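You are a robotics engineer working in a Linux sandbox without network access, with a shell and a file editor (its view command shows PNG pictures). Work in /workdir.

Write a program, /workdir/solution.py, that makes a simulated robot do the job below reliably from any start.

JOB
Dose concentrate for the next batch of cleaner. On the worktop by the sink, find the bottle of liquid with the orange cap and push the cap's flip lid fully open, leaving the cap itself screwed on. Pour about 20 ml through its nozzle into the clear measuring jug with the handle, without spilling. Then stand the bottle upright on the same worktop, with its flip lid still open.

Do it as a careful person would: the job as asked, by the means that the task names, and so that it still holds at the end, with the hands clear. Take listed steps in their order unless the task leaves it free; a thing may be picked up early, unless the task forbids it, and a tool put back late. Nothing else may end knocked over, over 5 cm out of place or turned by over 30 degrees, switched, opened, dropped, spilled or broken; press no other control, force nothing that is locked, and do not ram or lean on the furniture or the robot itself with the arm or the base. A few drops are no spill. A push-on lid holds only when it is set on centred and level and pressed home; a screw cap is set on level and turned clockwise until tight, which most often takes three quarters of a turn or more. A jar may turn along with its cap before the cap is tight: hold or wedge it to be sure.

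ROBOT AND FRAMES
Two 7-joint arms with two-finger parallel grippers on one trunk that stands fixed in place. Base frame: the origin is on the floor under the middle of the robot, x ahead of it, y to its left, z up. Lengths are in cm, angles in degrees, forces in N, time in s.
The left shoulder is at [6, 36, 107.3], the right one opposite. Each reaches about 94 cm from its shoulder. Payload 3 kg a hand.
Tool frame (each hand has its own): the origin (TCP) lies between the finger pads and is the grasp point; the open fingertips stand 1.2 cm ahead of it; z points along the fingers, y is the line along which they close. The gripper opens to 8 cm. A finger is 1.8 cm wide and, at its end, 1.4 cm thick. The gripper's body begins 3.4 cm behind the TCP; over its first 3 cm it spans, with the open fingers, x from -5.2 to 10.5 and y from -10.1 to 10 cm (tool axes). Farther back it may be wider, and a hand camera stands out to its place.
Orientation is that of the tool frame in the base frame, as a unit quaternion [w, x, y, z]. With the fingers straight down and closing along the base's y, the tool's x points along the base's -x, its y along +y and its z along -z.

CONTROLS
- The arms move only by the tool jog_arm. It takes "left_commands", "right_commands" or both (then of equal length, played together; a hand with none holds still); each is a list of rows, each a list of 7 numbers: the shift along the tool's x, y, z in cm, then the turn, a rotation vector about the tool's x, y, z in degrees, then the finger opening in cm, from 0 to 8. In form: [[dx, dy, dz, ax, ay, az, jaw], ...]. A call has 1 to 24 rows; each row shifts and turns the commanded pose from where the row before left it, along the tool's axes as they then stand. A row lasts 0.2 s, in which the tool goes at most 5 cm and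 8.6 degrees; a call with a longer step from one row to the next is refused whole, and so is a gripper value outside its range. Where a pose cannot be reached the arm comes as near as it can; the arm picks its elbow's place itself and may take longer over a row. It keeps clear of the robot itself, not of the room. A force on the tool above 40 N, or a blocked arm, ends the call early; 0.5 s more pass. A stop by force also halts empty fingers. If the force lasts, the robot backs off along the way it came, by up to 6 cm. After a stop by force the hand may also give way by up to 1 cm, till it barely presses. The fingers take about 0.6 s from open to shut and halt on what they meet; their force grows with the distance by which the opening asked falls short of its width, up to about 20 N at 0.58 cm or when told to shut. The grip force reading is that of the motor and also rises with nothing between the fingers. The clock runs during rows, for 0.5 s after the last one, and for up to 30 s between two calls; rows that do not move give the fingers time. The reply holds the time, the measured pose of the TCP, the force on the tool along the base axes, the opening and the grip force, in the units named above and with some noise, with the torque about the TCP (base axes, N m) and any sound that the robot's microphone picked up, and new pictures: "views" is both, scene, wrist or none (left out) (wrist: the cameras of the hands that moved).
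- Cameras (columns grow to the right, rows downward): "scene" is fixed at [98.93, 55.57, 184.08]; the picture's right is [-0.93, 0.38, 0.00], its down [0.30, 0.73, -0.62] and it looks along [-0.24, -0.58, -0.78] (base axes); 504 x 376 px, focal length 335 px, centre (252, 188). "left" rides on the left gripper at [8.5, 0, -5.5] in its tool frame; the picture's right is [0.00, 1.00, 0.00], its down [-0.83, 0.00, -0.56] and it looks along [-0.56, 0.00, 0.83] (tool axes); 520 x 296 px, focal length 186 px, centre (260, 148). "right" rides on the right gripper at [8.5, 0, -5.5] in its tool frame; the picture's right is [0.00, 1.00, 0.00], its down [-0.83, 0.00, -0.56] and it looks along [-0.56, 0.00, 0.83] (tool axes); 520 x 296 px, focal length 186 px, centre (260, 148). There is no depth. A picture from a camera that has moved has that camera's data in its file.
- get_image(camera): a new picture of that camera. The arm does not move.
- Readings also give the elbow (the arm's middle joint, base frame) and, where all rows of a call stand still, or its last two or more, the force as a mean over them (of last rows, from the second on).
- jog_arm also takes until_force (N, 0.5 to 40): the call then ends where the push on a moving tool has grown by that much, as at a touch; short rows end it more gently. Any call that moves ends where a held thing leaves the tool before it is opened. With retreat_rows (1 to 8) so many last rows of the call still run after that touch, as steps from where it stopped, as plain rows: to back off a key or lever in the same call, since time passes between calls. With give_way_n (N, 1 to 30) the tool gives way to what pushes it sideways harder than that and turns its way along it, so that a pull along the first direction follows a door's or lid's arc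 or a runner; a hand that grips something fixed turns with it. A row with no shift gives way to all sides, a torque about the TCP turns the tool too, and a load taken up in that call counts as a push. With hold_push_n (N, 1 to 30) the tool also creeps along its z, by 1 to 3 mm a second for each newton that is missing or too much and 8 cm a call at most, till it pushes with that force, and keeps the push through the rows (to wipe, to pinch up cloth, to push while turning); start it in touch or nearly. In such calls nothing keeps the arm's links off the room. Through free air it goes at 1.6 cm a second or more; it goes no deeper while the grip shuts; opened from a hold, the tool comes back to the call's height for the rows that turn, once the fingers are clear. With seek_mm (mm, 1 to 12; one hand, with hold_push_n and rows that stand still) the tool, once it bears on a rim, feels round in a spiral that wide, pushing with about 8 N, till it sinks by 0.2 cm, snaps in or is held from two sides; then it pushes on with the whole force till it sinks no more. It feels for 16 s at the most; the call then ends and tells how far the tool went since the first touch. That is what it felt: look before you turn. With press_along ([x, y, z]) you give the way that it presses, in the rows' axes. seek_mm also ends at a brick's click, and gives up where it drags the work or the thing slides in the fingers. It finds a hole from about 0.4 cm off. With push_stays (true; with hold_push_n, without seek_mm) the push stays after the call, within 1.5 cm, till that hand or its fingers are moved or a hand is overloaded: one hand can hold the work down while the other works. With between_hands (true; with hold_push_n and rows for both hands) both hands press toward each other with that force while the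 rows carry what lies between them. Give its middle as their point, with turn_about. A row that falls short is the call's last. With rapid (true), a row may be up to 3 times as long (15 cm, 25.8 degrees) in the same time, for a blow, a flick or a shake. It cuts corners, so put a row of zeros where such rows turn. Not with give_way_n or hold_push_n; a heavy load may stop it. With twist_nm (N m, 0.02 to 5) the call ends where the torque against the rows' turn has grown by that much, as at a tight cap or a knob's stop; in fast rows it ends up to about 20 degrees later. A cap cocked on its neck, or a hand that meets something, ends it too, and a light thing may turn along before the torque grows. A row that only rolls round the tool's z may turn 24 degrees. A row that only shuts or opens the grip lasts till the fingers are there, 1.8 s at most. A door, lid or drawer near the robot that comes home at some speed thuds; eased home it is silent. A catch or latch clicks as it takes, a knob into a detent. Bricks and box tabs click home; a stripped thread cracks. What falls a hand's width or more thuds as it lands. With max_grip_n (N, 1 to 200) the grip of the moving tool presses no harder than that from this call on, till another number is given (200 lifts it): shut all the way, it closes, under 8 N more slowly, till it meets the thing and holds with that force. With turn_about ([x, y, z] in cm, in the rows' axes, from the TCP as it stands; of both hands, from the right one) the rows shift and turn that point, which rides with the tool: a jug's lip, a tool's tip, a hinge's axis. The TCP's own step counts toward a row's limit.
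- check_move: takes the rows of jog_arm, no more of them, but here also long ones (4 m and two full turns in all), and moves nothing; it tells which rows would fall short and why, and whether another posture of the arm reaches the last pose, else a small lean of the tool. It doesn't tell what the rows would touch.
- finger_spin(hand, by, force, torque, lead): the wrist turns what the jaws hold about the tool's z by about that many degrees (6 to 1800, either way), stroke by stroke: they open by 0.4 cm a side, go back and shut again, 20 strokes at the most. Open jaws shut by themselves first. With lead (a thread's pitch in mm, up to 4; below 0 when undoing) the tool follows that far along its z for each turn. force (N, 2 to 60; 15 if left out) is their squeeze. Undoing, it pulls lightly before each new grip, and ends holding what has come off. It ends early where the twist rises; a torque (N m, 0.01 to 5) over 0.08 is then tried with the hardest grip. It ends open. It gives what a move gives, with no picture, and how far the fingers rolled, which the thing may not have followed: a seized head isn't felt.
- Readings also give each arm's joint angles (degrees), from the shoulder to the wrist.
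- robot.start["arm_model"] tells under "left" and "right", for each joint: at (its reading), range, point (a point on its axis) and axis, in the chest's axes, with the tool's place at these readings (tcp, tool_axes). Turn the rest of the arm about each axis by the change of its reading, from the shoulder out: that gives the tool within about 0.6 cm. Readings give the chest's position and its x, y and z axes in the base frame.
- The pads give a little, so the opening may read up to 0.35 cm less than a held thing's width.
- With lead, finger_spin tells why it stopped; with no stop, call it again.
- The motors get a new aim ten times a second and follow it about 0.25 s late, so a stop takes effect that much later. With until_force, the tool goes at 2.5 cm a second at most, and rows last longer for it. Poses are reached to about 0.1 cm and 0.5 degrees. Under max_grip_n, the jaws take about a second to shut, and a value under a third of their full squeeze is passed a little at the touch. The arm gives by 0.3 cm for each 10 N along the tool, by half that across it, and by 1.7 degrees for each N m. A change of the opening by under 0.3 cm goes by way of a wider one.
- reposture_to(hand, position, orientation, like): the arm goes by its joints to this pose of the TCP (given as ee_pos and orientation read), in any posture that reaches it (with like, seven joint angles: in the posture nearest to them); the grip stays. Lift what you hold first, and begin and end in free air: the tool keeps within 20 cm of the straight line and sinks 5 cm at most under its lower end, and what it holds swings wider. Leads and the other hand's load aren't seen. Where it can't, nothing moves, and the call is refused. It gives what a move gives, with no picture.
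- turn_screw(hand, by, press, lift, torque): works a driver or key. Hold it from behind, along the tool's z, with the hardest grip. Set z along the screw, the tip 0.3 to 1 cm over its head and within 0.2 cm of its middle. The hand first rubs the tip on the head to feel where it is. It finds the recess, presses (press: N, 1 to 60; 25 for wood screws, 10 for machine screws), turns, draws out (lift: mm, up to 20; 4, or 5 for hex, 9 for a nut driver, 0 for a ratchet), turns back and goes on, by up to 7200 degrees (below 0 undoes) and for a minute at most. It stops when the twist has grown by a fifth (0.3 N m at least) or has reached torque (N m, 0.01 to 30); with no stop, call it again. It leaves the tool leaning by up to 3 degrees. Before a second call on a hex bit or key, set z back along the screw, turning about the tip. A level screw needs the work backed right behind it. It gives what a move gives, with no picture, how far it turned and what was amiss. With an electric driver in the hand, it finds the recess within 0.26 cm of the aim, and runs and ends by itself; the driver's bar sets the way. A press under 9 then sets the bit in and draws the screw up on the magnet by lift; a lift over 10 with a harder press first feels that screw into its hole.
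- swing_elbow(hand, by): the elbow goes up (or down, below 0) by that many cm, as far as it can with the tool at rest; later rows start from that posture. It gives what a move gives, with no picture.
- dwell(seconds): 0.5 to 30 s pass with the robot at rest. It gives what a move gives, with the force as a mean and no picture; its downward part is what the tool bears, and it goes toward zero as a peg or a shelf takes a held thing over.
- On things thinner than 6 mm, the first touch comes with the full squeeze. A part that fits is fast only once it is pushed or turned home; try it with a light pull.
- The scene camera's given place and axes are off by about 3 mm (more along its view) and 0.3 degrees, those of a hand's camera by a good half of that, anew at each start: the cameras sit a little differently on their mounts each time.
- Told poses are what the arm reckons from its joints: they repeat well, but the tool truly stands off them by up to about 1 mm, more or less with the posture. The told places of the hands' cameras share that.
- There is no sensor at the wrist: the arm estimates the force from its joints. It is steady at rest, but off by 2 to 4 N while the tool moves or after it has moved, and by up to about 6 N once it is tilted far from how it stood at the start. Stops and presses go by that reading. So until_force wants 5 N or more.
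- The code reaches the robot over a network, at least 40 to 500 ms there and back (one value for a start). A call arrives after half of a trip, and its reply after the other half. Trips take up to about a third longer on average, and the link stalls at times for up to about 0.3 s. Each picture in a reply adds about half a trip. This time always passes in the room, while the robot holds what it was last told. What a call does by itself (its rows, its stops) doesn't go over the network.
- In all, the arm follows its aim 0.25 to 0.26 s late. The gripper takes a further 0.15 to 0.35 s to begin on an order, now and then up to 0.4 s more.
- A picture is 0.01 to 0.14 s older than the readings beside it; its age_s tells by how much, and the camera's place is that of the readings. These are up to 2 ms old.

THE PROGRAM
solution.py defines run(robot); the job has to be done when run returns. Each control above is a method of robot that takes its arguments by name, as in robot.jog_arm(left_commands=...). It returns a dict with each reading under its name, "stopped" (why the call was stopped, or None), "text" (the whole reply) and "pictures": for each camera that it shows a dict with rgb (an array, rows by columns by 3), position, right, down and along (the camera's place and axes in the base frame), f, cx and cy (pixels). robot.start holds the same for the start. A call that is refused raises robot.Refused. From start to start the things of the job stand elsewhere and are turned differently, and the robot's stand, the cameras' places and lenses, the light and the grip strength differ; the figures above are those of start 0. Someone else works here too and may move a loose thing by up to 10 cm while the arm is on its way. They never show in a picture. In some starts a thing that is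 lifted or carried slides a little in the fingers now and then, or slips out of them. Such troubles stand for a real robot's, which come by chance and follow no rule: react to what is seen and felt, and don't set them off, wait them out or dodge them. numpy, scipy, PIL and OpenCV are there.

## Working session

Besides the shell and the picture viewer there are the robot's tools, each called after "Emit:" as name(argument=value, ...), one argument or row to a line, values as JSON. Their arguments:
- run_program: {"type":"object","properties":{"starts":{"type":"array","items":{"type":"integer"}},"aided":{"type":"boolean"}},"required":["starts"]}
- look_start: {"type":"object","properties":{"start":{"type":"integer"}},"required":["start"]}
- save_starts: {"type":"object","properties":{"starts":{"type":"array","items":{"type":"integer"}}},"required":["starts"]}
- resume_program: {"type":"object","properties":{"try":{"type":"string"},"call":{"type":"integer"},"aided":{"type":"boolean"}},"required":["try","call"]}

Start 0 reads:
time_s: 0.0
left_ee_pos: [56.52, 15.34, 129.6]
left_orientation: [0.0, 0.0, 1.0, 0.0]
left_ft_force: [0.0, 0.0, 0.0]
left_wrist_torque: [0.0, 0.0, 0.0]
left_width: 8.0
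left_grip_force: 0.0
left_joint angles: [15.4, -0.1, 6.8, 85.3, 0.0, 94.7, 22.2]
left_elbow: [13.58, 32.9, 138.88]
right_ee_pos: [57.49, -35.79, 132.13]
right_orientation: [0.001, -0.001, 1.0, -0.001]
right_ft_force: [0.0, 0.0, 0.0]
right_wrist_torque: [0.0, 0.0, 0.0]
right_width: 8.0
right_grip_force: 0.0
right_joint angles: [-0.5, -4.5, 0.8, 86.8, 0.0, 97.7, 0.1]
right_elbow: [11.69, -35.87, 139.5]
chest position: [-0.0, -0.02, 107.3]
chest axes: [[1.0, 0.0, 0.0], [0.0, 1.0, 0.0], [0.0, 0.0, 1.0]]
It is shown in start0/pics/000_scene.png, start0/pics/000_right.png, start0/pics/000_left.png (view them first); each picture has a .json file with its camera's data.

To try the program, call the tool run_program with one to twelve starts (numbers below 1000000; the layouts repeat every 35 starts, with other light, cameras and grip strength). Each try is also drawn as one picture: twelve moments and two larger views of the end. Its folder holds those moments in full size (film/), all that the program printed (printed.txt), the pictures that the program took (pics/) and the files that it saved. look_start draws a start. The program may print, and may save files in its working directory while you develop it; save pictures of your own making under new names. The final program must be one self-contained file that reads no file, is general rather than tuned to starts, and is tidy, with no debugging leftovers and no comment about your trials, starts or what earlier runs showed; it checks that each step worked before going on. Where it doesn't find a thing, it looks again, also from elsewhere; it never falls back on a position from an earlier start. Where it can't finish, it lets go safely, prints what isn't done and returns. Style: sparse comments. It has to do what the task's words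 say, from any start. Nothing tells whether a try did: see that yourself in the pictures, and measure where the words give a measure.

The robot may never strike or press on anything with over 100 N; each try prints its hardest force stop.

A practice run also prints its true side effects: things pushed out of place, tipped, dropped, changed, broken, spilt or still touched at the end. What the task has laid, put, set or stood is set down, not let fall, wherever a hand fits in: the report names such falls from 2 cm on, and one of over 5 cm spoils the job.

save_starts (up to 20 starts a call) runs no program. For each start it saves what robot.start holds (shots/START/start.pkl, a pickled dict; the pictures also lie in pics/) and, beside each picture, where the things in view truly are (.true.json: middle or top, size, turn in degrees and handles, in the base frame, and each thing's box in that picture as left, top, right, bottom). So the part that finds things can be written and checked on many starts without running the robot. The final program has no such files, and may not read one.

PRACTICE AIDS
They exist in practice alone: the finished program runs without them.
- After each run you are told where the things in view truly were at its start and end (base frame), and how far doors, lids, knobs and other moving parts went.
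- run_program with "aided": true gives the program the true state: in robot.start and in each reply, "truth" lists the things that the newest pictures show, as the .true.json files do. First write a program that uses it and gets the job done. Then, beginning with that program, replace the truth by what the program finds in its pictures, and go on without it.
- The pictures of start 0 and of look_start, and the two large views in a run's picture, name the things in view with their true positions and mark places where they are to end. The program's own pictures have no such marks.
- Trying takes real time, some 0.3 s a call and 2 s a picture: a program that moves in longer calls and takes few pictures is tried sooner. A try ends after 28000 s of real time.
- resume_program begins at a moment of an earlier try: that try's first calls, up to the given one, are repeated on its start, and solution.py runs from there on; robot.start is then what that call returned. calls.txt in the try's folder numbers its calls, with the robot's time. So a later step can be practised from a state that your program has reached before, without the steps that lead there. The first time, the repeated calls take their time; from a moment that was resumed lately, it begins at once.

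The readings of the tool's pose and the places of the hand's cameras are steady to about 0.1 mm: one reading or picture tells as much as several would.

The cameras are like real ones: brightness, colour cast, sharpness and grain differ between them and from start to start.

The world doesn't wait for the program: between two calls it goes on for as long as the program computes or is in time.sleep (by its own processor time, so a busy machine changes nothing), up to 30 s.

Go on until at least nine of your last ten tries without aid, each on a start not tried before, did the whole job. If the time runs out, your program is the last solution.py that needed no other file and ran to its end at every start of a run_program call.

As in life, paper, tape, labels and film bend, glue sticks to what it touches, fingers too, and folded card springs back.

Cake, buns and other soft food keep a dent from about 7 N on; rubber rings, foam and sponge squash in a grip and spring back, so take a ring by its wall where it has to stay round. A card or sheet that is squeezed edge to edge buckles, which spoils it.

```bash
cd /workdir; ls -laR . | head -50; cat start0/pics/*.json; nproc; free -g; python3 -c "import cv2, numpy, scipy; print(cv2.__version__, numpy.__version__, scipy.__version__)"
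```

```text
.:
total 16
drwxr-xr-x  4 agent agent 4096 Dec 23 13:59 .
drwxr-xr-x 22 root  root  4096 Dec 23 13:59 ..
drwxr-xr-x  2 agent agent 4096 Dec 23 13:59 pics
drwxr-xr-x  3 agent agent 4096 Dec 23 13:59 start0

./pics:
total 8
drwxr-xr-x 2 agent agent 4096 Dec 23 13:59 .
drwxr-xr-x 4 agent agent 4096 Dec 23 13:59 ..

./start0:
total 12
drwxr-xr-x 3 agent agent 4096 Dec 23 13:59 .
drwxr-xr-x 4 agent agent 4096 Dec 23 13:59 ..
drwxr-xr-x 2 agent agent 4096 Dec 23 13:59 pics

./start0/pics:
total 844
drwxr-xr-x 2 agent agent   4096 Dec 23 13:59 .
drwxr-xr-x 3 agent agent   4096 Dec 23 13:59 ..
-rw-r--r-- 1 agent agent    191 Jan  1  1970 000_left.json
-rw-r--r-- 1 agent agent 276220 Jan  1  1970 000_left.png
-rw-r--r-- 1 agent agent    193 Jan  1  1970 000_right.json
-rw-r--r-- 1 agent agent 233538 Jan  1  1970 000_right.png
-rw-r--r-- 1 agent agent    195 Jan  1  1970 000_scene.json
-rw-r--r-- 1 agent agent 324069 Jan  1  1970 000_scene.png
{"position": [48.03, 15.42, 135.05], "right": [-0.0003, 1.0, -0.0], "down": [0.8263, 0.0003, 0.5632], "along": [0.5632, 0.0001, -0.8263], "f": 186.4, "cx": 260.0, "cy": 148.0, "age_s": 0.026}{"position": [48.96, -35.77, 137.62], "right": [-0.0021, 1.0, -0.0009], "down": [0.8258, 0.0022, 0.564], "along": [0.564, 0.0005, -0.8258], "f": 186.4, "cx": 260.0, "cy": 148.0, "age_s": 0.039}{"position": [98.93, 55.57, 184.08], "right": [-0.9256, 0.3784, 0.0], "down": [0.2965, 0.7253, -0.6213], "along": [-0.2351, -0.5751, -0.7835], "f": 335.2, "cx": 252.0, "cy": 188.0, "age_s": 0.07}2
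               total        used        free      shared  buff/cache   available
Mem:               3           0           3           0           0           3
Swap:              0           0           0
4.12.0 2.3.5 1.16.1
```

View /workdir/start0/pics/000_scene.png

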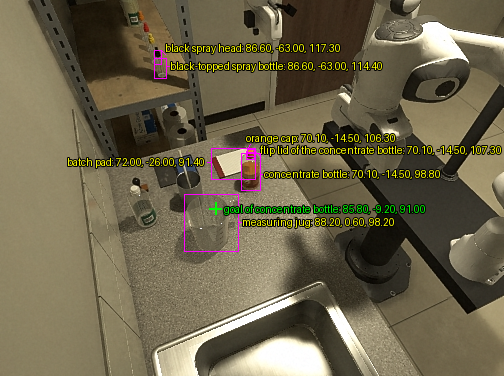

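View /workdir/start0/pics/000_right.png

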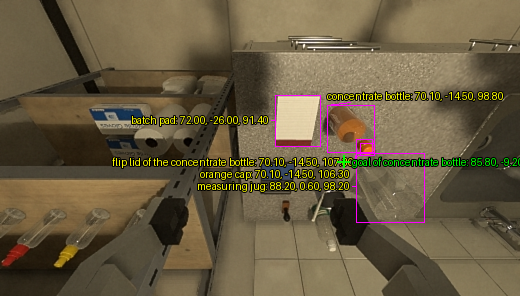

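View /workdir/start0/pics/000_left.png

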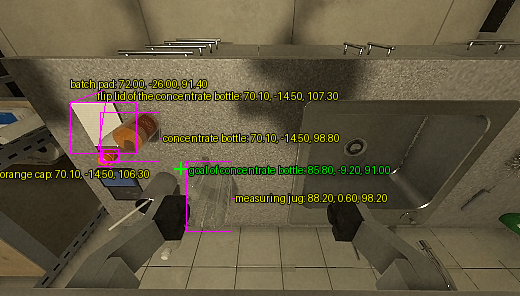

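Emit:
save_starts(
  starts=[0,1,2,3,4,5,6,7,8,9,10,11,12,13,14,15,16,17,18,19],
)

```text
shots/0: start.pkl, pics/000_scene.true.json, pics/000_right.true.json, pics/000_left.true.json
shots/1: start.pkl, pics/000_scene.true.json, pics/000_right.true.json, pics/000_left.true.json
shots/2: start.pkl, pics/000_scene.true.json, pics/000_right.true.json, pics/000_left.true.json
shots/3: start.pkl, pics/000_scene.true.json, pics/000_right.true.json, pics/000_left.true.json
shots/4: start.pkl, pics/000_scene.true.json, pics/000_right.true.json, pics/000_left.true.json
shots/5: start.pkl, pics/000_scene.true.json, pics/000_right.true.json, pics/000_left.true.json
shots/6: start.pkl, pics/000_scene.true.json, pics/000_right.true.json, pics/000_left.true.json
shots/7: start.pkl, pics/000_scene.true.json, pics/000_right.true.json, pics/000_left.true.json
shots/8: start.pkl, pics/000_scene.true.json, pics/000_right.true.json, pics/000_left.true.json
shots/9: start.pkl, pics/000_scene.true.json, pics/000_right.true.json, pics/000_left.true.json
shots/10: start.pkl, pics/000_scene.true.json, pics/000_right.true.json, pics/000_left.true.json
shots/11: start.pkl, pics/000_scene.true.json, pics/000_right.true.json, pics/000_left.true.json
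shots/12: start.pkl, pics/000_scene.true.json, pics/000_right.true.json, pics/000_left.true.json
shots/13: start.pkl, pics/000_scene.true.json, pics/000_right.true.json, pics/000_left.true.json
shots/14: start.pkl, pics/000_scene.true.json, pics/000_right.true.json, pics/000_left.true.json
shots/15: start.pkl, pics/000_scene.true.json, pics/000_right.true.json, pics/000_left.true.json
shots/16: start.pkl, pics/000_scene.true.json, pics/000_right.true.json, pics/000_left.true.json
shots/17: start.pkl, pics/000_scene.true.json, pics/000_right.true.json, pics/000_left.true.json
shots/18: start.pkl, pics/000_scene.true.json, pics/000_right.true.json, pics/000_left.true.json
shots/19: start.pkl, pics/000_scene.true.json, pics/000_right.true.json, pics/000_left.true.json
```

```bash
cd /workdir; ls shots/0 shots/0/pics; cat shots/0/pics/000_scene.true.json; echo; python3 -c "
import pickle
d=pickle.load(open('shots/0/start.pkl','rb'))
for k,v in d.items():
    if k=='pictures':
        for c,p in v.items(): print(c,{a:(b if a!='rgb' else b.shape) for a,b in p.items()})
    else: print(k,':',v)
"
```

```text
shots/0:
pics
start.pkl

shots/0/pics:
000_left.json
000_left.png
000_left.true.json
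000_right.json
000_right.png
000_right.true.json
000_scene.json
000_scene.png
000_scene.true.json
{"time_s": 0.0, "things": [{"name": "flip lid of the concentrate bottle", "centre": [70.1, -14.5, 107.3], "handles": [[71.3, -13.9, 107.0]], "moves": "turns", "axis": [0.48, -0.88, 0.0], "pivot": [69.0, -15.1, 106.8], "now": -0.0, "shut_open": [0.0, 150.0], "box": [247, 149, 254, 156]}, {"name": "concentrate bottle", "centre": [70.1, -14.5, 98.8], "size": [6.4, 6.4, 15.6], "yaw": 118.0, "tilt": 0, "foot_top_z": [91.0, 106.5], "box": [241, 153, 260, 190]}, {"name": "measuring jug", "centre": [88.2, 0.6, 98.2], "size": [17.3, 12.0, 14.5], "yaw": -166.0, "tilt": 0, "foot_top_z": [91.0, 105.5], "handles": [[80.4, -1.3, 99.0]], "box": [184, 194, 238, 251]}, {"name": "right sink unit worktop", "top": [85.8, -9.2, 91.0], "size": [64.7, 59.6], "yaw": -90.0}, {"name": "orange cap", "centre": [70.1, -14.5, 106.3], "size": [2.6, 2.6, 2.0], "yaw": 118.0, "tilt": 0, "foot_top_z": [105.3, 107.3], "box": [246, 152, 254, 159]}, {"name": "black spray head", "centre": [86.6, -63.0, 117.3], "size": [2.1, 2.1, 5.1], "yaw": -90.0, "tilt": 0, "foot_top_z": [114.7, 119.8], "box": [154, 50, 161, 64]}, {"name": "black-topped spray bottle", "centre": [86.6, -63.0, 114.4], "size": [3.2, 3.2, 9.2], "yaw": -90.0, "tilt": 0, "foot_top_z": [109.7, 119.0], "box": [154, 58, 166, 78]}, {"name": "batch pad", "centre": [72.0, -26.0, 91.4], "size": [10.5, 14.8, 0.8], "yaw": -90.0, "tilt": 0, "foot_top_z": [91.0, 91.8], "box": [211, 148, 255, 179]}]}
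stopped : None
text : time_s: 0.0
left_ee_pos: [56.52, 15.34, 129.6]
left_orientation: [0.0, 0.0, 1.0, 0.0]
left_ft_force: [0.0, 0.0, 0.0]
left_wrist_torque: [0.0, 0.0, 0.0]
left_width: 8.0
left_grip_force: 0.0
left_joint angles: [15.4, -0.1, 6.8, 85.3, 0.0, 94.7, 22.2]
left_elbow: [13.58, 32.9, 138.88]
right_ee_pos: [57.49, -35.79, 132.13]
right_orientation: [0.001, -0.001, 1.0, -0.001]
right_ft_force: [0.0, 0.0, 0.0]
right_wrist_torque: [0.0, 0.0, 0.0]
right_width: 8.0
right_grip_force: 0.0
right_joint angles: [-0.5, -4.5, 0.8, 86.8, 0.0, 97.7, 0.1]
right_elbow: [11.69, -35.87, 139.5]
chest position: [-0.0, -0.02, 107.3]
chest axes: [[1.0, 0.0, 0.0], [0.0, 1.0, 0.0], [0.0, 0.0, 1.0]]
time_s : 0.0
left_ee_pos : [56.52, 15.34, 129.6]
left_orientation : [0.0, 0.0, 1.0, 0.0]
left_ft_force : [0.0, 0.0, 0.0]
left_wrist_torque : [0.0, 0.0, 0.0]
left_width : 8.0
left_grip_force : 0.0
left_joint angles : [15.4, -0.1, 6.8, 85.3, 0.0, 94.7, 22.2]
left_elbow : [13.58, 32.9, 138.88]
right_ee_pos : [57.49, -35.79, 132.13]
right_orientation : [0.001, -0.001, 1.0, -0.001]
right_ft_force : [0.0, 0.0, 0.0]
right_wrist_torque : [0.0, 0.0, 0.0]
right_width : 8.0
right_grip_force : 0.0
right_joint angles : [-0.5, -4.5, 0.8, 86.8, 0.0, 97.7, 0.1]
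right_elbow : [11.69, -35.87, 139.5]
chest position : [-0.0, -0.02, 107.3]
chest axes : [[1.0, 0.0, 0.0], [0.0, 1.0, 0.0], [0.0, 0.0, 1.0]]
scene {'position': array([ 98.93,  55.57, 184.08]), 'right': array([-0.9256,  0.3784,  0.    ]), 'down': array([ 0.2965,  0.7253, -0.6213]), 'along': array([-0.2351, -0.5751, -0.7835]), 'f': 335.2, 'cx': 252.0, 'cy': 188.0, 'age_s': 0.07, 'rgb': (376, 504, 3)}
right {'position': array([ 48.96, -35.77, 137.62]), 'right': array([-2.1e-03,  1.0e+00, -9.0e-04]), 'down': array([0.8258, 0.0022, 0.564 ]), 'along': array([ 5.640e-01,  5.000e-04, -8.258e-01]), 'f': 186.4, 'cx': 260.0, 'cy': 148.0, 'age_s': 0.039, 'rgb': (296, 520, 3)}
left {'position': array([ 48.03,  15.42, 135.05]), 'right': array([-3.e-04,  1.e+00, -0.e+00]), 'down': array([8.263e-01, 3.000e-04, 5.632e-01]), 'along': array([ 5.632e-01,  1.000e-04, -8.263e-01]), 'f': 186.4, 'cx': 260.0, 'cy': 148.0, 'age_s': 0.026, 'rgb': (296, 520, 3)}
arm_model : {'left': {'at': [15.4, -0.08, 6.81, 85.34, 0.01, 94.73, 22.21], 'range': [[-164.0, 164.0], [-99.0, 99.0], [-164.0, 164.0], [6.0, 174.0], [-164.0, 164.0], [-33.0, 179.0], [-209.0, 119.0]], 'point': [[6.0, 36.0, 0.0], [6.0, 36.0, 0.0], [5.96, 36.01, 31.6], [13.59, 32.89, 31.61], [48.39, 18.68, 43.01], [48.39, 18.68, 43.01], [56.54, 15.35, 32.31]], 'axis': [[0.0, 0.0, -1.0], [0.2656, 0.9641, 0.0], [0.0014, -0.0004, -1.0], [0.3781, 0.9258, 0.0002], [-0.9226, 0.3768, -0.0827], [0.3781, 0.9258, 0.0], [-0.0002, 0.0001, 1.0]], 'slides': [False, False, False, False, False, False, False], 'tcp': [56.54, 15.35, 22.31], 'tool_axes': [[-1.0, 0.0002, -0.0002], [0.0002, 1.0, -0.0001], [0.0002, -0.0001, -1.0]]}, 'right': {'at': [-0.55, -4.53, 0.76, 86.75, 0.01, 97.71, 0.13], 'range': [[-164.0, 164.0], [-99.0, 99.0], [-164.0, 164.0], [6.0, 174.0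], [-164.0, 164.0], [-33.0, 179.0], [-209.0, 119.0]], 'point': [[6.0, -36.0, 0.0], [6.0, -36.0, 0.0], [3.5, -35.98, 31.5], [11.73, -35.94, 32.15], [48.66, -35.79, 45.52], [48.66, -35.79, 45.52], [57.47, -35.77, 34.83]], 'axis': [[0.0, 0.0, 1.0], [0.0096, 1.0, 0.0], [-0.079, 0.0008, 0.9969], [-0.0037, 1.0, -0.0011], [0.9908, 0.0038, 0.1353], [-0.0037, 1.0, -0.0009], [0.0011, -0.0009, -1.0]], 'slides': [False, False, False, False, False, False, False], 'tcp': [57.48, -35.78, 24.83], 'tool_axes': [[-1.0, -0.0015, -0.0011], [-0.0015, 1.0, -0.0009], [0.0011, -0.0009, -1.0]]}}
```

```bash
cd /workdir; cat > summ.py <<'E'
import pickle,json,sys,glob,os
import numpy as np
for s in sorted(int(os.path.basename(p)) for p in glob.glob('shots/*')):
    d=pickle.load(open(f'shots/{s}/start.pkl','rb'))
    T={}
    for c in ['scene','left','right']:
        for t in json.load(open(f'shots/{s}/pics/000_{c}.true.json'))['things']: T[t['name']]=t
    b=T['concentrate bottle'];j=T['measuring jug'];l=T['flip lid of the concentrate bottle'];w=T.get('right sink unit worktop')
    h=np.array(l['handles'][0])-l['pivot']
    print(s,'B',b['centre'],b['size'],b['yaw'],'tabdir',round(np.degrees(np.arctan2(h[1],h[0]))),'J',j['centre'],j['size'],j['yaw'],'W',w and (w['top'],w['yaw'],w['size']),'P',T.get('batch pad',{}).get('centre'))
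    print('    L',d['left_ee_pos'],'R',d['right_ee_pos'],'chest',d['chest position'],'cam',d['pictures']['scene']['position'],d['pictures']['scene']['f'],d['pictures']['left']['f'], [k for k in T if k not in ('concentrate bottle','measuring jug','flip lid of the concentrate bottle','right sink unit worktop','orange cap','batch pad','black spray head','black-topped spray bottle')])
E
python3 summ.py
python3 -c "
import pickle,numpy as np
from PIL import Image
ims=[pickle.load(open(f'shots/{s}/start.pkl','rb'))['pictures']['scene']['rgb'] for s in range(12)]
Image.fromarray(np.vstack([np.hstack(ims[i*4:i*4+4]) for i in range(3)])).save('pics/m.png')
p=pickle.load(open(f'shots/0/start.pkl','rb'))['pictures']
Image.fromarray(p['scene']['rgb'][100:290,100:330]).resize((1380,1140),Image.BICUBIC).save('pics/z.png')
"
```

```text
0 B [70.1, -14.5, 98.8] [6.4, 6.4, 15.6] 118.0 tabdir 28 J [88.2, 0.6, 98.2] [17.3, 12.0, 14.5] -166.0 W ([85.8, -9.2, 91.0], -90.0, [64.7, 59.6]) P [72.0, -26.0, 91.4]
    L [56.52, 15.34, 129.6] R [57.49, -35.79, 132.13] chest [-0.0, -0.02, 107.3] cam [ 98.93  55.57 184.08] 335.2 186.4 []
1 B [76.1, -14.8, 98.8] [6.4, 6.4, 15.6] -33.0 tabdir -122 J [76.2, 10.5, 98.2] [17.3, 12.0, 14.5] -16.0 W ([90.8, -9.2, 91.0], -90.0, [64.7, 59.6]) P [77.0, -26.0, 91.4]
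    L [52.94, 18.6, 131.06] R [59.33, -30.26, 130.92] chest [0.01, 0.01, 107.31] cam [ 98.63  55.25 184.74] 340.1 186.4 []
2 B [86.4, -20.9, 98.8] [6.4, 6.4, 15.6] -8.0 tabdir -99 J [86.8, 12.3, 98.2] [17.3, 12.0, 14.5] -31.0 W ([95.8, -14.2, 91.0], -90.0, [64.7, 59.6]) P None
    L [48.11, 19.23, 138.67] R [48.06, -28.93, 139.54] chest [0.01, 0.0, 107.28] cam [ 98.72  98.1  192.34] 515.1 186.4 []
3 B [79.2, -11.8, 98.8] [6.4, 6.4, 15.6] -142.0 tabdir 127 J [66.6, -0.5, 98.2] [17.3, 12.0, 14.5] 92.0 W ([90.8, -14.2, 91.0], -90.0, [64.7, 59.6]) P None
    L [47.69, 9.08, 131.67] R [55.28, -36.04, 132.14] chest [0.01, 0.01, 107.3] cam [ 75.31  44.25 193.21] 516.5 186.4 []
4 B [89.3, -17.4, 98.8] [6.4, 6.4, 15.6] 38.0 tabdir -53 J [87.2, -0.9, 98.2] [17.3, 12.0, 14.5] -3.0 W ([95.8, -14.2, 91.0], -90.0, [64.7, 59.6]) P None
    L [47.26, 11.04, 133.7] R [49.44, -28.37, 132.56] chest [0.01, -0.01, 107.3] cam [ 89.61  95.16 192.15] 516.5 186.4 []
5 B [75.6, -16.1, 98.8] [6.4, 6.4, 15.6] 163.0 tabdir 72 J [78.4, -0.3, 98.2] [17.3, 12.0, 14.5] 10.0 W ([85.8, -14.2, 91.0], -90.0, [64.7, 59.6]) P None
    L [53.27, 18.03, 129.84] R [56.31, -39.42, 134.59] chest [-0.0, 0.01, 107.31] cam [ 92.88  41.09 190.58] 308.3 186.4 []
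6 B [77.8, -10.2, 98.8] [6.4, 6.4, 15.6] -23.0 tabdir -113 J [63.7, 4.1, 98.2] [17.3, 12.0, 14.5] -95.0 W ([85.8, -9.2, 91.0], -90.0, [64.7, 59.6]) P None
    L [48.81, 17.95, 130.27] R [44.56, -19.17, 139.47] chest [-0.01, -0.01, 107.29] cam [ 83.4  73.3 172.6] 403.7 186.4 []
7 B [85.5, -16.8, 98.8] [6.4, 6.4, 15.6] 143.0 tabdir 53 J [80.8, 1.3, 98.2] [17.3, 12.0, 14.5] -10.0 W ([90.8, -14.2, 91.0], -90.0, [64.7, 59.6]) P None
    L [47.83, 8.33, 136.24] R [49.72, -29.49, 134.79] chest [0.01, -0.0, 107.3] cam [ 53.24  53.7  178.15] 516.5 186.4 []
8 B [81.2, -16.8, 98.8] [6.4, 6.4, 15.6] -80.0 tabdir -171 J [89.1, 9.8, 98.2] [17.3, 12.0, 14.5] -10.0 W ([90.8, -14.2, 91.0], -90.0, [64.7, 59.6]) P None
    L [54.82, 13.69, 131.69] R [51.58, -30.82, 134.45] chest [0.01, -0.0, 107.29] cam [ 72.82  68.57 161.52] 448.5 186.4 []
9 B [83.3, -11.9, 98.8] [6.4, 6.4, 15.6] -78.0 tabdir -167 J [88.4, 18.3, 98.2] [17.3, 12.0, 14.5] -180.0 W ([90.8, -9.2, 91.0], -90.0, [64.7, 59.6]) P None
    L [59.94, 29.31, 131.65] R [43.99, -20.5, 136.0] chest [-0.01, -0.01, 107.3] cam [ 92.09  57.15 187.94] 375.7 186.4 []
10 B [76.0, -19.4, 98.8] [6.4, 6.4, 15.6] 155.0 tabdir 65 J [74.1, 13.2, 98.2] [17.3, 12.0, 14.5] -2.0 W ([90.8, -14.2, 91.0], -90.0, [64.7, 59.6]) P None
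    L [40.24, 8.22, 138.22] R [57.04, -32.02, 132.12] chest [-0.01, -0.0, 107.3] cam [ 90.17  62.96 180.32] 385.1 186.4 []
11 B [76.7, -20.2, 98.8] [6.4, 6.4, 15.6] -23.0 tabdir -113 J [67.0, -4.6, 98.2] [17.3, 12.0, 14.5] 72.0 W ([90.8, -14.2, 91.0], -90.0, [64.7, 59.6]) P None
    L [47.78, 8.84, 134.98] R [45.75, -29.65, 138.88] chest [0.01, 0.02, 107.31] cam [ 69.25  52.6  189.11] 466.9 186.4 []
12 B [74.3, -5.6, 98.8] [6.4, 6.4, 15.6] 22.0 tabdir -67 J [83.1, 24.5, 98.2] [17.3, 12.0, 14.5] -4.0 W ([85.8, -4.2, 91.0], -90.0, [64.7, 59.6]) P None
    L [59.07, 28.98, 132.08] R [53.55, -22.61, 135.3] chest [0.0, 0.01, 107.29] cam [ 93.85  53.42 189.82] 329.8 186.4 []
13 B [81.5, -11.7, 98.8] [6.4, 6.4, 15.6] -30.0 tabdir -119 J [91.9, 10.9, 98.2] [17.3, 12.0, 14.5] -69.0 W ([90.8, -14.2, 91.0], -90.0, [64.7, 59.6]) P None
    L [49.38, 16.0, 130.92] R [53.49, -30.55, 130.58] chest [-0.0, -0.01, 107.3] cam [ 92.68  65.3  169.59] 389.5 186.4 []
14 B [71.1, -13.4, 98.8] [6.4, 6.4, 15.6] 165.0 tabdir 74 J [65.4, 0.8, 98.2] [17.3, 12.0, 14.5] 173.0 W ([85.8, -14.2, 91.0], -90.0, [64.7, 59.6]) P [72.0, -31.0, 91.4]
    L [52.94, 20.47, 131.95] R [51.87, -25.91, 129.99] chest [-0.0, 0.01, 107.3] cam [ 77.31  46.31 190.46] 516.5 186.4 []
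15 B [80.6, -8.0, 98.8] [6.4, 6.4, 15.6] -89.0 tabdir 180 J [82.1, 10.6, 98.2] [17.3, 12.0, 14.5] -7.0 W ([85.8, -4.2, 91.0], -90.0, [64.7, 59.6]) P [72.0, -21.0, 91.4]
    L [53.82, 27.5, 129.48] R [48.33, -22.29, 129.48] chest [0.01, -0.0, 107.3] cam [ 54.83 -72.73 175.01] 441.8 186.4 []
16 B [81.7, -18.7, 98.8] [6.4, 6.4, 15.6] -174.0 tabdir 94 J [81.4, -1.7, 98.2] [17.3, 12.0, 14.5] -75.0 W ([85.8, -14.2, 91.0], -90.0, [64.7, 59.6]) P [72.0, -31.0, 91.4]
    L [46.55, 13.49, 133.81] R [54.14, -30.42, 129.36] chest [-0.01, -0.01, 107.32] cam [103.54  53.68 178.27] 335.1 186.4 []
17 B [78.0, -18.8, 98.8] [6.4, 6.4, 15.6] -96.0 tabdir 176 J [66.1, -5.0, 98.2] [17.3, 12.0, 14.5] -165.0 W ([85.8, -14.2, 91.0], -90.0, [64.7, 59.6]) P None
    L [47.16, 11.4, 131.26] R [46.66, -35.0, 133.81] chest [0.01, 0.0, 107.3] cam [ 82.75  56.11 181.22] 379.7 186.4 []
18 B [82.1, -7.5, 98.8] [6.4, 6.4, 15.6] 8.0 tabdir -81 J [84.5, 10.0, 98.2] [17.3, 12.0, 14.5] 148.0 W ([95.8, -9.2, 91.0], -90.0, [64.7, 59.6]) P None
    L [52.77, 24.27, 129.27] R [44.31, -19.71, 131.88] chest [-0.01, -0.01, 107.3] cam [ 70.09  58.92 186.22] 435.6 186.4 []
19 B [77.6, -8.4, 98.8] [6.4, 6.4, 15.6] 156.0 tabdir 67 J [79.4, 18.9, 98.2] [17.3, 12.0, 14.5] 48.0 W ([90.8, -4.2, 91.0], -90.0, [64.7, 59.6]) P None
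    L [42.63, 23.25, 134.76] R [44.38, -19.66, 134.56] chest [0.01, 0.01, 107.29] cam [ 64.77  73.89 173.53] 402.4 186.4 []
```

View /workdir/pics/m.png

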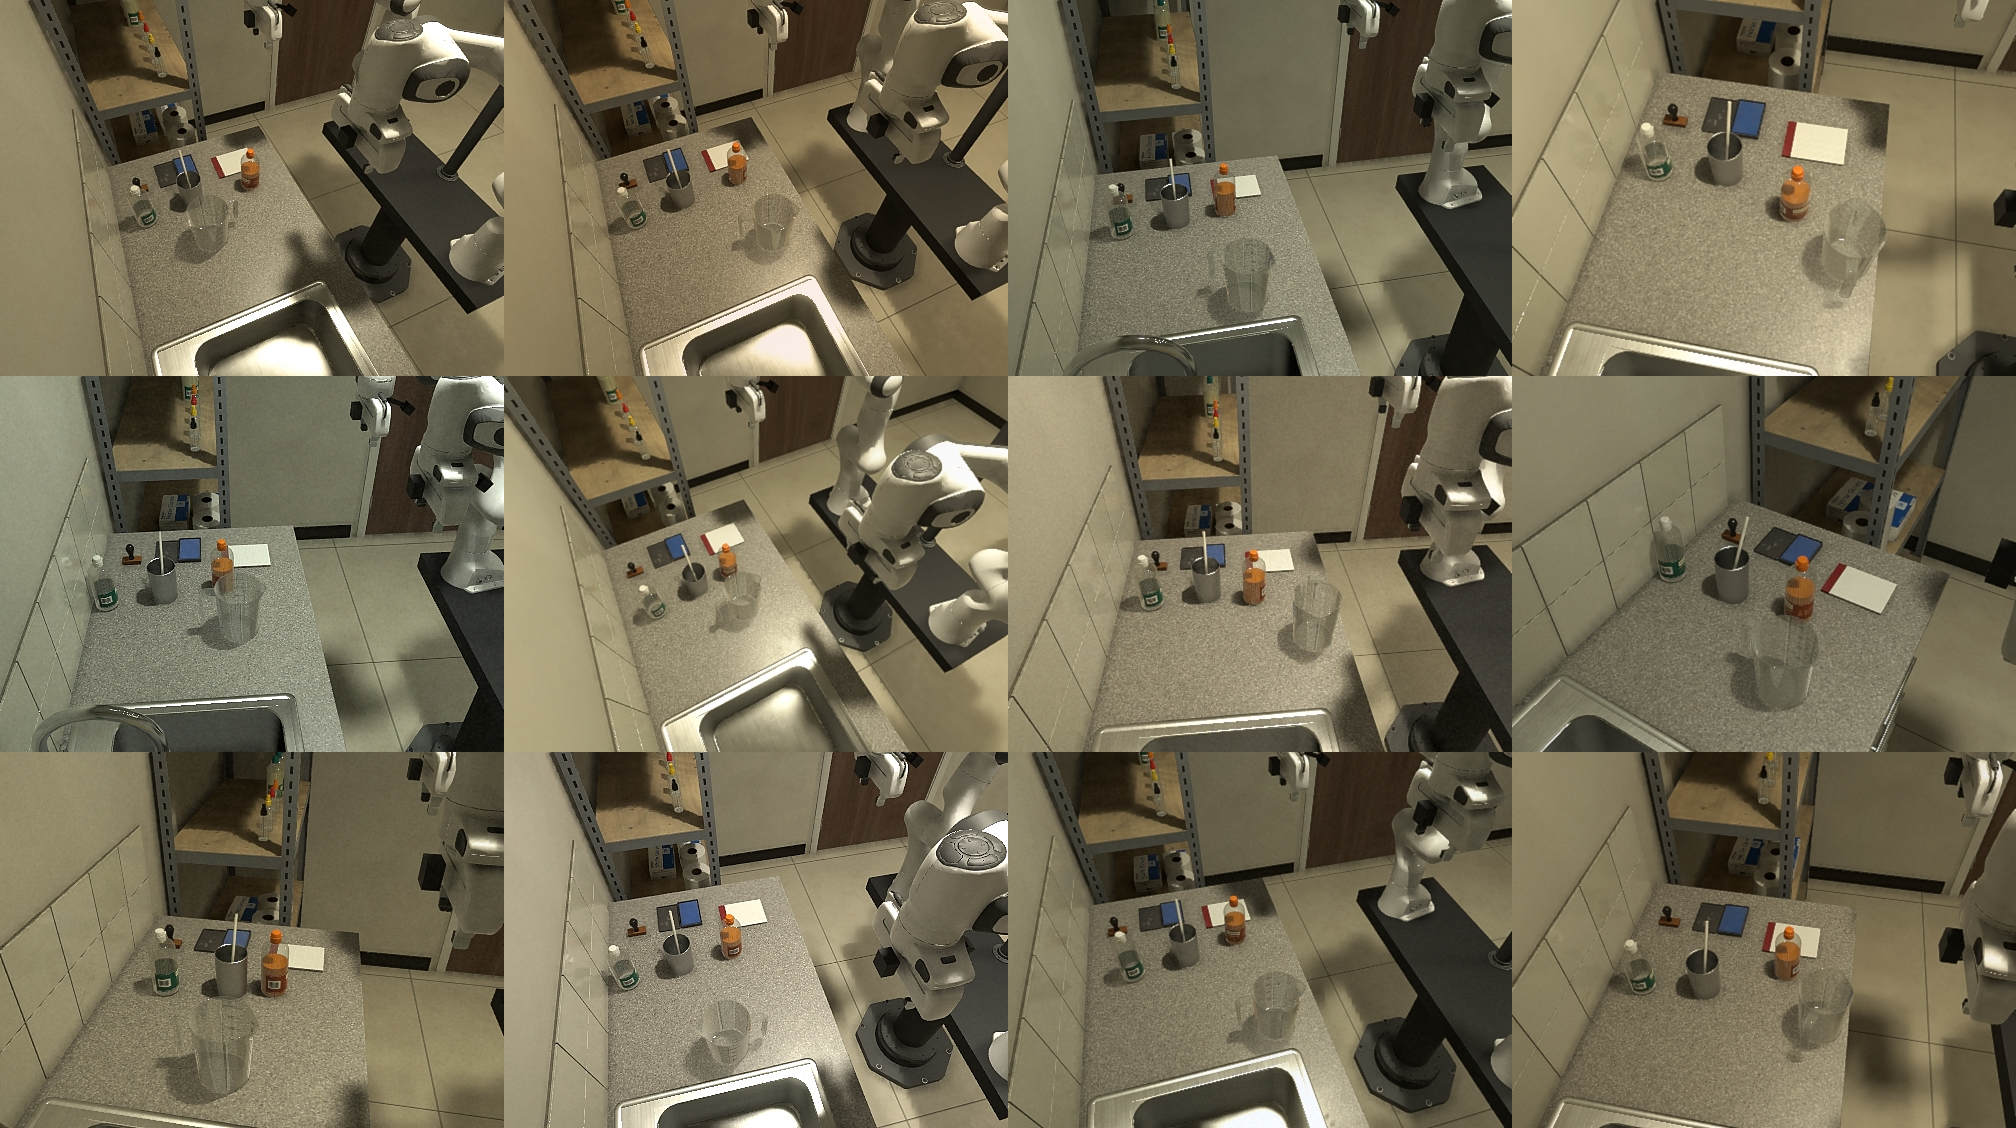

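View /workdir/pics/z.png

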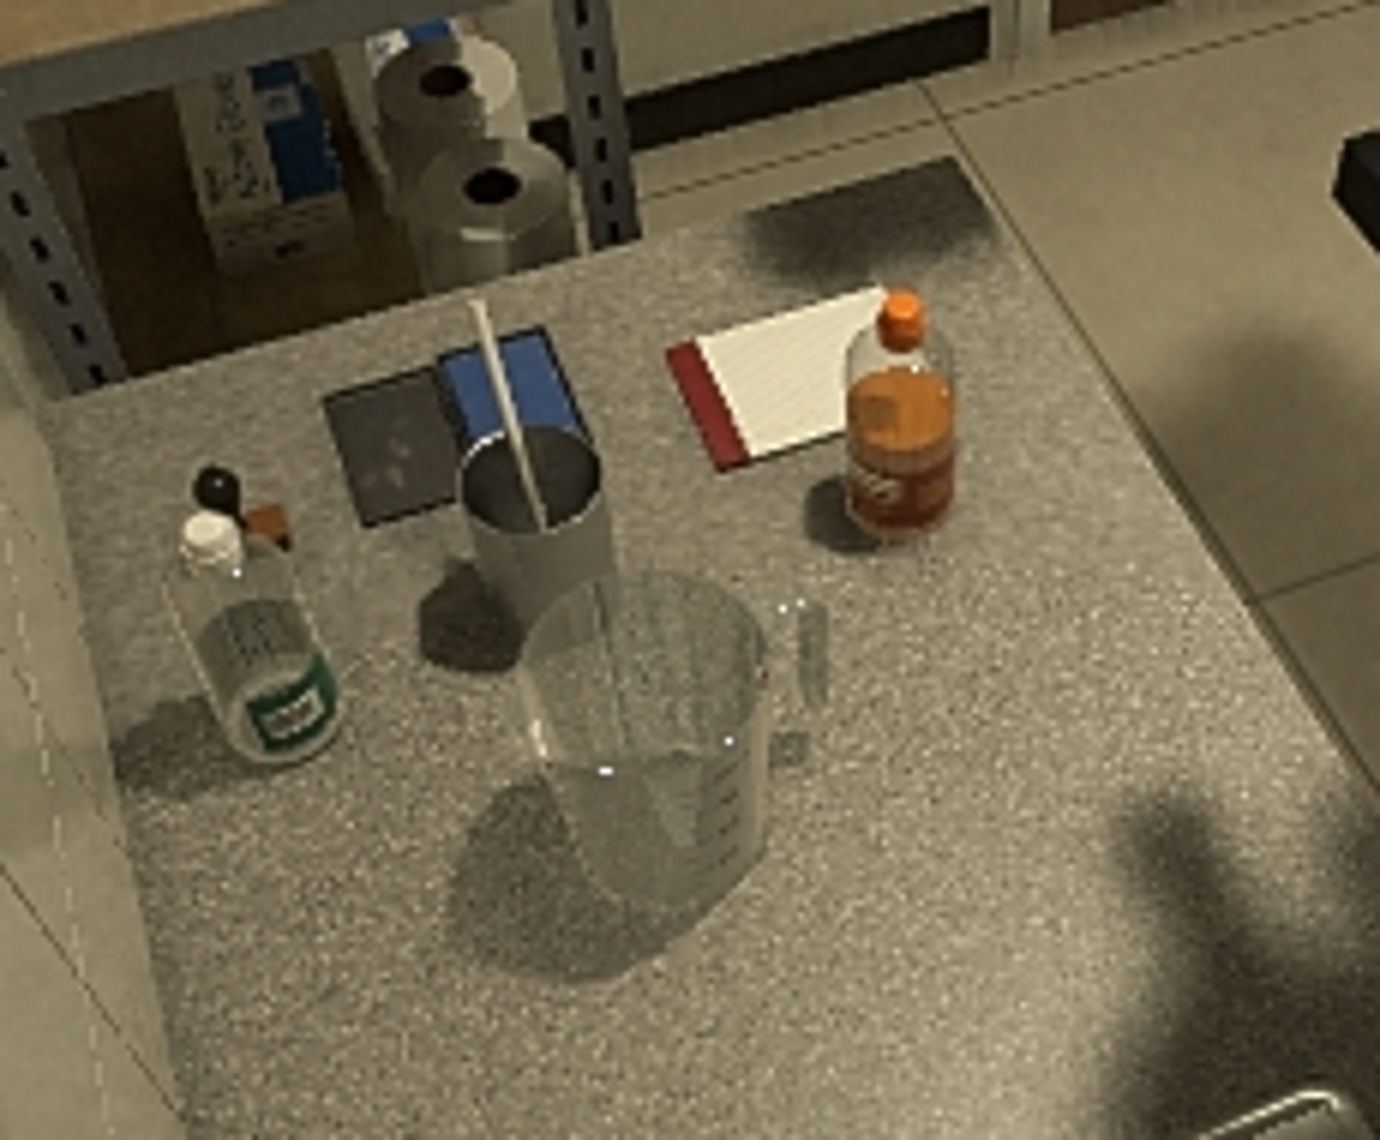

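```bash
mkdir -p /workdir/dev; cd /workdir; cat > dev/base.py <<'E'
import pickle
import numpy as np
import cv2
from scipy.spatial.transform import Rotation as Rot

UP = np.array([0.0, 0.0, 1.0])

def unit(v):
    v = np.asarray(v, float)
    return v / np.linalg.norm(v)

def heading(deg):
    a = np.radians(deg)
    return np.array([np.cos(a), np.sin(a), 0.0])

def turn(axis, deg):
    return Rot.from_rotvec(unit(axis) * np.radians(deg)).as_matrix()

def frame(z, x):
    z = unit(z)
    y = unit(np.cross(z, x))
    return np.column_stack([np.cross(y, z), y, z])

class Rig:
    def __init__(self, robot):
        self.robot = robot
        self.now = dict(robot.start)
        self.jaw = {h: 8.0 if self.now[h + '_width'] > 7.7 else 0.0 for h in ('left', 'right')}
        self.truth = {}
        self.n = 0
        self.take(robot.start)

    def take(self, r):
        self.now.update(r)
        t = r.get('truth')
        if t:
            for x in (t['things'] if isinstance(t, dict) else t):
                self.truth[x['name']] = x
        if r.get('pictures'):
            pickle.dump(r, open('r%03d.pkl' % self.n, 'wb'))
            self.n += 1
        return r

    def pose(self, h):
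        w, x, y, z = self.now[h + '_orientation']
        return np.array(self.now[h + '_ee_pos'], float), Rot.from_quat([x, y, z, w]).as_matrix()

    def rows(self, h, way, step=3.0, ang=7.0):
        p, R = self.pose(h)
        rows = []
        for q, S in way:
            rv = Rot.from_matrix(R.T @ S).as_rotvec()
            n = int(max(1, np.ceil(np.linalg.norm(q - p) / step), np.ceil(np.degrees(np.linalg.norm(rv)) / ang)))
            d = (q - p) / n
            for _ in range(n):
                rows.append([*map(float, R.T @ d), *map(float, np.degrees(rv / n)), self.jaw[h]])
                R = R @ Rot.from_rotvec(rv / n).as_matrix()
            p = np.array(q, float)
        return rows

    def jog(self, h, rows, views=None, **kw):
        for i in range(0, len(rows), 24):
            k = dict(kw)
            if views and i + 24 >= len(rows):
                k['views'] = views
            r = self.take(self.robot.jog_arm(**{h + '_commands': rows[i:i + 24]}, **k))
            if r['stopped']:
                print('STOP', r['stopped'])
                break
        return r

    def move(self, h, p, R=None, step=3.0, ang=7.0, **kw):
        if R is None:
            R = self.pose(h)[1]
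        r = self.jog(h, self.rows(h, [(np.array(p, float), R)], step, ang), **kw)
        q, S = self.pose(h)
        print(h, 'at', q, 'err', (q - p).round(2), round(np.degrees(Rot.from_matrix(S.T @ R).magnitude()), 2), 'q', r[h + '_joint angles'], 'F', r[h + '_ft_force'], 't', r['time_s'])
        return r

    def grip(self, h, w, n=1, **kw):
        self.jaw[h] = w
        r = self.jog(h, [[0, 0, 0, 0, 0, 0, w]] * n, **kw)
        print(h, 'grip', r[h + '_width'], r[h + '_grip_force'], r[h + '_ft_force'])
        return r

    def look(self, c):
        return self.take(self.robot.get_image(camera=c))['pictures'][c]
E
cat > dev/e1.py <<'E'

def run(robot):
    g = Rig(robot)
    print(robot.start.get('truth'))
    lid = g.truth['flip lid of the concentrate bottle']
    c = np.array(lid['centre'])
    R = frame([0, 0, -1], [-1, 0, 0])
    r = g.move('right', c + [0, 0, 8], R, views='wrist')
    print(r['text'])
    g.move('right', c + [0, 0, 1], R, views='wrist')
    for a in (-62, -152, -62, 28, 118):
        g.move('right', c + [0, 0, 0], turn(UP, a) @ R, views='wrist')
    g.move('right', c + [0, 0, 10], turn(UP, 0) @ R, views='both')
    g.grip('right', 0, views='both')
E
cat dev/base.py dev/e1.py > solution.py
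```

```text
(no output)
```

Emit:
run_program(
  starts=[0],
  aided=true,
)

```text
start 0: the program ran to its end; ended at 25 s after 9 calls; force stops 0; side effects: none; picture: runs/002_start0/film.png
truly, at the start (base frame, cm): flip lid of the concentrate bottle middle [70.1, -14.5, 107.3], turned to -0.0 degrees (shut 0.0, open 150.0); concentrate bottle middle [70.1, -14.5, 98.8], turned 118.0 degrees; measuring jug middle [88.2, 0.6, 98.2], turned -166.0 degrees; right sink unit worktop top [85.8, -9.2, 91.0], turned -90.0 degrees; orange cap middle [70.1, -14.5, 106.3], turned 118.0 degrees; black spray head middle [86.6, -63.0, 117.3], turned -90.0 degrees; black-topped spray bottle middle [86.6, -63.0, 114.4], turned -90.0 degrees; batch pad middle [72.0, -26.0, 91.4], turned -90.0 degrees
truly, at the end (base frame, cm): flip lid of the concentrate bottle middle [70.1, -14.5, 107.3], turned to -0.0 degrees (shut 0.0, open 150.0); concentrate bottle middle [70.1, -14.5, 98.8], turned 118.0 degrees; measuring jug middle [88.2, 0.6, 98.2], turned -166.0 degrees; right sink unit worktop top [85.8, -9.2, 91.0], turned -90.0 degrees; orange cap middle [70.1, -14.5, 106.3], turned 118.0 degrees; stirring paddle middle [91.0, -17.3, 100.1], turned 0.0 degrees; batch pad middle [72.0, -26.0, 91.4], turned -90.0 degrees; steel pot middle [91.0, -15.3, 96.5], turned 0.0 degrees; ink pad middle [93.0, -30.0, 91.8], turned -90.0 degrees; flip lid of the empty stock bottle middle [107.0, -13.3, 107.3], turned to -0.0 degrees (shut 0.0, open 150.0); white cap middle [107.0, -13.3, 106.3], turned -70.0 degrees; top right sink unit drawer middle [79.5, -12.8, 77.8], slid to 0.0 (shut 0.0, open 47.5); empty stock bottle middle [107.0, -13.3, 98.8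], turned -70.0 degrees
truly, parts that move: flip lid of the concentrate bottle turns from 0 (shut) to 150 (open) degrees: -0 at the start, -0 to -0 on the way, -0 at the end; flip lid of the empty stock bottle turns from 0 (shut) to 150 (open) degrees: -0 at the start, -0 to -0 on the way, -0 at the end; top right sink unit drawer slides from 0 (shut) to 475 (open) mm: 0 at the start, 0 to 0 on the way, 0 at the end; second right sink unit drawer slides from 0 (shut) to 475 (open) mm: 0 at the start, 0 to 0 on the way, 0 at the end
p': [85.8, -9.2, 91.0], 'size': [64.7, 59.6], 'yaw': -90.0}, {'name': 'orange cap', 'centre': [70.1, -14.5, 106.3], 'size': [2.6, 2.6, 2.0], 'yaw': 118.0, 'tilt': 0, 'foot_top_z': [105.3, 107.3]}, {'name': 'black spray head', 'centre': [86.6, -63.0, 117.3], 'size': [2.1, 2.1, 5.1], 'yaw': -90.0, 'tilt': 0, 'foot_top_z': [114.7, 119.8]}, {'name': 'black-topped spray bottle', 'centre': [86.6, -63.0, 114.4], 'size': [3.2, 3.2, 9.2], 'yaw': -90.0, 'tilt': 0, 'foot_top_z': [109.7, 119.0]}, {'name': 'batch pad', 'centre': [72.0, -26.0, 91.4], 'size': [10.5, 14.8, 0.8], 'yaw': -90.0, 'tilt': 0, 'foot_top_z': [91.0, 91.8]}]
right at [ 70.04 -14.49 115.4 ] err [-0.06  0.01  0.1 ] 0.2 q [11.4, 22.4, 9.3, 76.0, -3.7, 81.8, 20.5] F [-1.0, 1.5, 1.2] t 2.6
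time_s: 2.6
left_ee_pos: [56.49, 15.32, 129.61]
left_orientation: [0.0, 0.0, 1.0, 0.0]
left_ft_force: [-1.8, 0.3, 2.1]
left_wrist_torque: [-0.1, -0.24, -0.02]
left_width: 8.0
left_grip_force: 0.0
left_joint angles: [15.4, -0.1, 6.8, 85.3, 0.0, 94.7, 22.2]
left_elbow: [13.58, 32.9, 138.88]
right_ee_pos: [70.04, -14.49, 115.4]
right_orientation: [0.001, -0.001, 1.0, -0.001]
right_ft_force: [-1.0, 1.5, 1.2]
right_wrist_torque: [-0.02, 0.09, -0.19]
right_width: 8.0
right_grip_force: 0.2
right_joint angles: [11.4, 22.4, 9.3, 76.0, -3.7, 81.8, 20.5]
right_elbow: [24.91, -30.81, 133.4]
right joints allow a turn about the tool's z of: [100.0, -240.0]
chest position: [-0.02, -0.04, 107.3]
chest axes: [[1.0, 0.0001, 0.0002], [-0.0001, 1.0, 0.0002], [-0.0002, -0.0002, 1.0]]
right at [ 70.11 -14.42 108.24] err [ 0.01  0.08 -0.06] 0.16 q [11.2, 22.9, 9.1, 85.8, -3.7, 71.5, 20.6] F [-2.5, 1.4, 1.8] t 3.9
right at [ 70.15 -14.57 107.29] err [ 0.05 -0.07 -0.01] 0.43 q [17.6, 23.0, 1.0, 86.6, -0.1, 70.6, 80.8] F [-1.5, 2.3, 0.9] t 6.3
right at [ 70.01 -14.34 107.37] err [-0.09  0.16  0.07] 17.39 q [66.9, 85.2, -112.2, 81.4, 88.3, 112.6, 118.9] F [-3.3, 3.0, 1.4] t 9.5
right at [ 70.1  -14.57 107.19] err [ 0.   -0.07 -0.11] 0.3 q [68.4, 80.8, -107.5, 81.7, 83.2, 108.5, 46.1] F [-0.4, 1.6, 0.9] t 12.4
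right at [ 70.11 -14.57 107.33] err [ 0.01 -0.07  0.03] 0.26 q [68.6, 79.2, -106.1, 81.2, 81.2, 107.4, -43.5] F [-3.8, 1.0, 2.5] t 15.6
right at [ 70.12 -14.5  107.31] err [0.02 0.   0.01] 0.15 q [69.7, 76.1, -102.9, 81.5, 77.6, 104.5, -132.9] F [-3.0, 0.6, 1.6] t 18.9
right at [ 70.09 -14.5  117.37] err [-0.01  0.    0.07] 0.53 q [61.9, 71.2, -110.4, 67.5, 79.3, 115.3, -10.9] F [-3.0, 2.9, 0.4] t 22.9
right grip 0.0 15.8 [-3.5, 2.8, 0.5]
```

```bash
cd /workdir; ls runs/002_start0 runs/002_start0/pics runs/002_start0/film; cat runs/002_start0/calls.txt | cut -c1-200; cat > dev/util.py <<'E'
import pickle,glob,numpy as np,cv2
from PIL import Image
def proj(p,X):
    d=np.asarray(X,float)-p['position']
    z=d@p['along']
    return np.stack([p['cx']+p['f']*(d@p['right'])/z,p['cy']+p['f']*(d@p['down'])/z],-1)
def crop(p,X,r=40,s=5):
    u,v=proj(p,X).round().astype(int)
    im=np.pad(p['rgb'],((400,400),(400,400),(0,0)))
    return cv2.resize(im[400+v-r:400+v+r,400+u-r:400+u+r],None,fx=s,fy=s,interpolation=cv2.INTER_CUBIC)
def sheet(ims,n,name):
    h=max(i.shape[0] for i in ims);w=max(i.shape[1] for i in ims)
    ims=[i if i.ndim==3 else np.dstack([i]*3) for i in ims]
    ims=[np.pad(i,((0,h-i.shape[0]),(0,w-i.shape[1]),(0,0))) for i in ims]
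    while len(ims)%n: ims.append(np.zeros_like(ims[0]))
    Image.fromarray(np.vstack([np.hstack(ims[i:i+n]) for i in range(0,len(ims),n)]).astype(np.uint8)).save(name)
def load(run):
    return [pickle.load(open(f,'rb')) for f in sorted(glob.glob(run+'/r*.pkl'))]
E
cd dev; python3 -c "
from util import *
rs=load('../runs/002_start0')
sheet([r['pictures']['right']['rgb'] for r in rs[1:]],3,'../pics/m.png')
sheet([crop(r['pictures']['right'],[70.1,-14.5,106.5]) for r in rs[1:9]],4,'../pics/z.png')
"
```

```text
runs/002_start0:
calls.txt
film
film.png
pics
printed.txt
r000.pkl
r001.pkl
r002.pkl
r003.pkl
r004.pkl
r005.pkl
r006.pkl
r007.pkl
r008.pkl
r009.pkl
solution.py

runs/002_start0/film:
00_0s.png
01_6s.png
02_6s.png
03_12s.png
04_12s.png
05_19s.png
06_19s.png
07_23s.png
08_23s.png
09_25s.png
10_25s.png
11_25s.png

runs/002_start0/pics:
000_left.json
000_left.png
000_right.json
000_right.png
000_scene.json
000_scene.png
001_right.json
001_right.png
002_right.json
002_right.png
003_right.json
003_right.png
005_right.json
005_right.png
006_right.json
006_right.png
008_right.json
008_right.png
009_right.json
009_right.png
011_right.json
011_right.png
011_scene.json
011_scene.png
012_right.json
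012_right.png
012_scene.json
012_scene.png
1 2.6 s jog_arm
2 3.9 s jog_arm
3 6.3 s jog_arm
4 9.5 s jog_arm
5 12.4 s jog_arm
6 15.6 s jog_arm
7 18.9 s jog_arm
8 22.9 s jog_arm
9 24.7 s jog_arm
```

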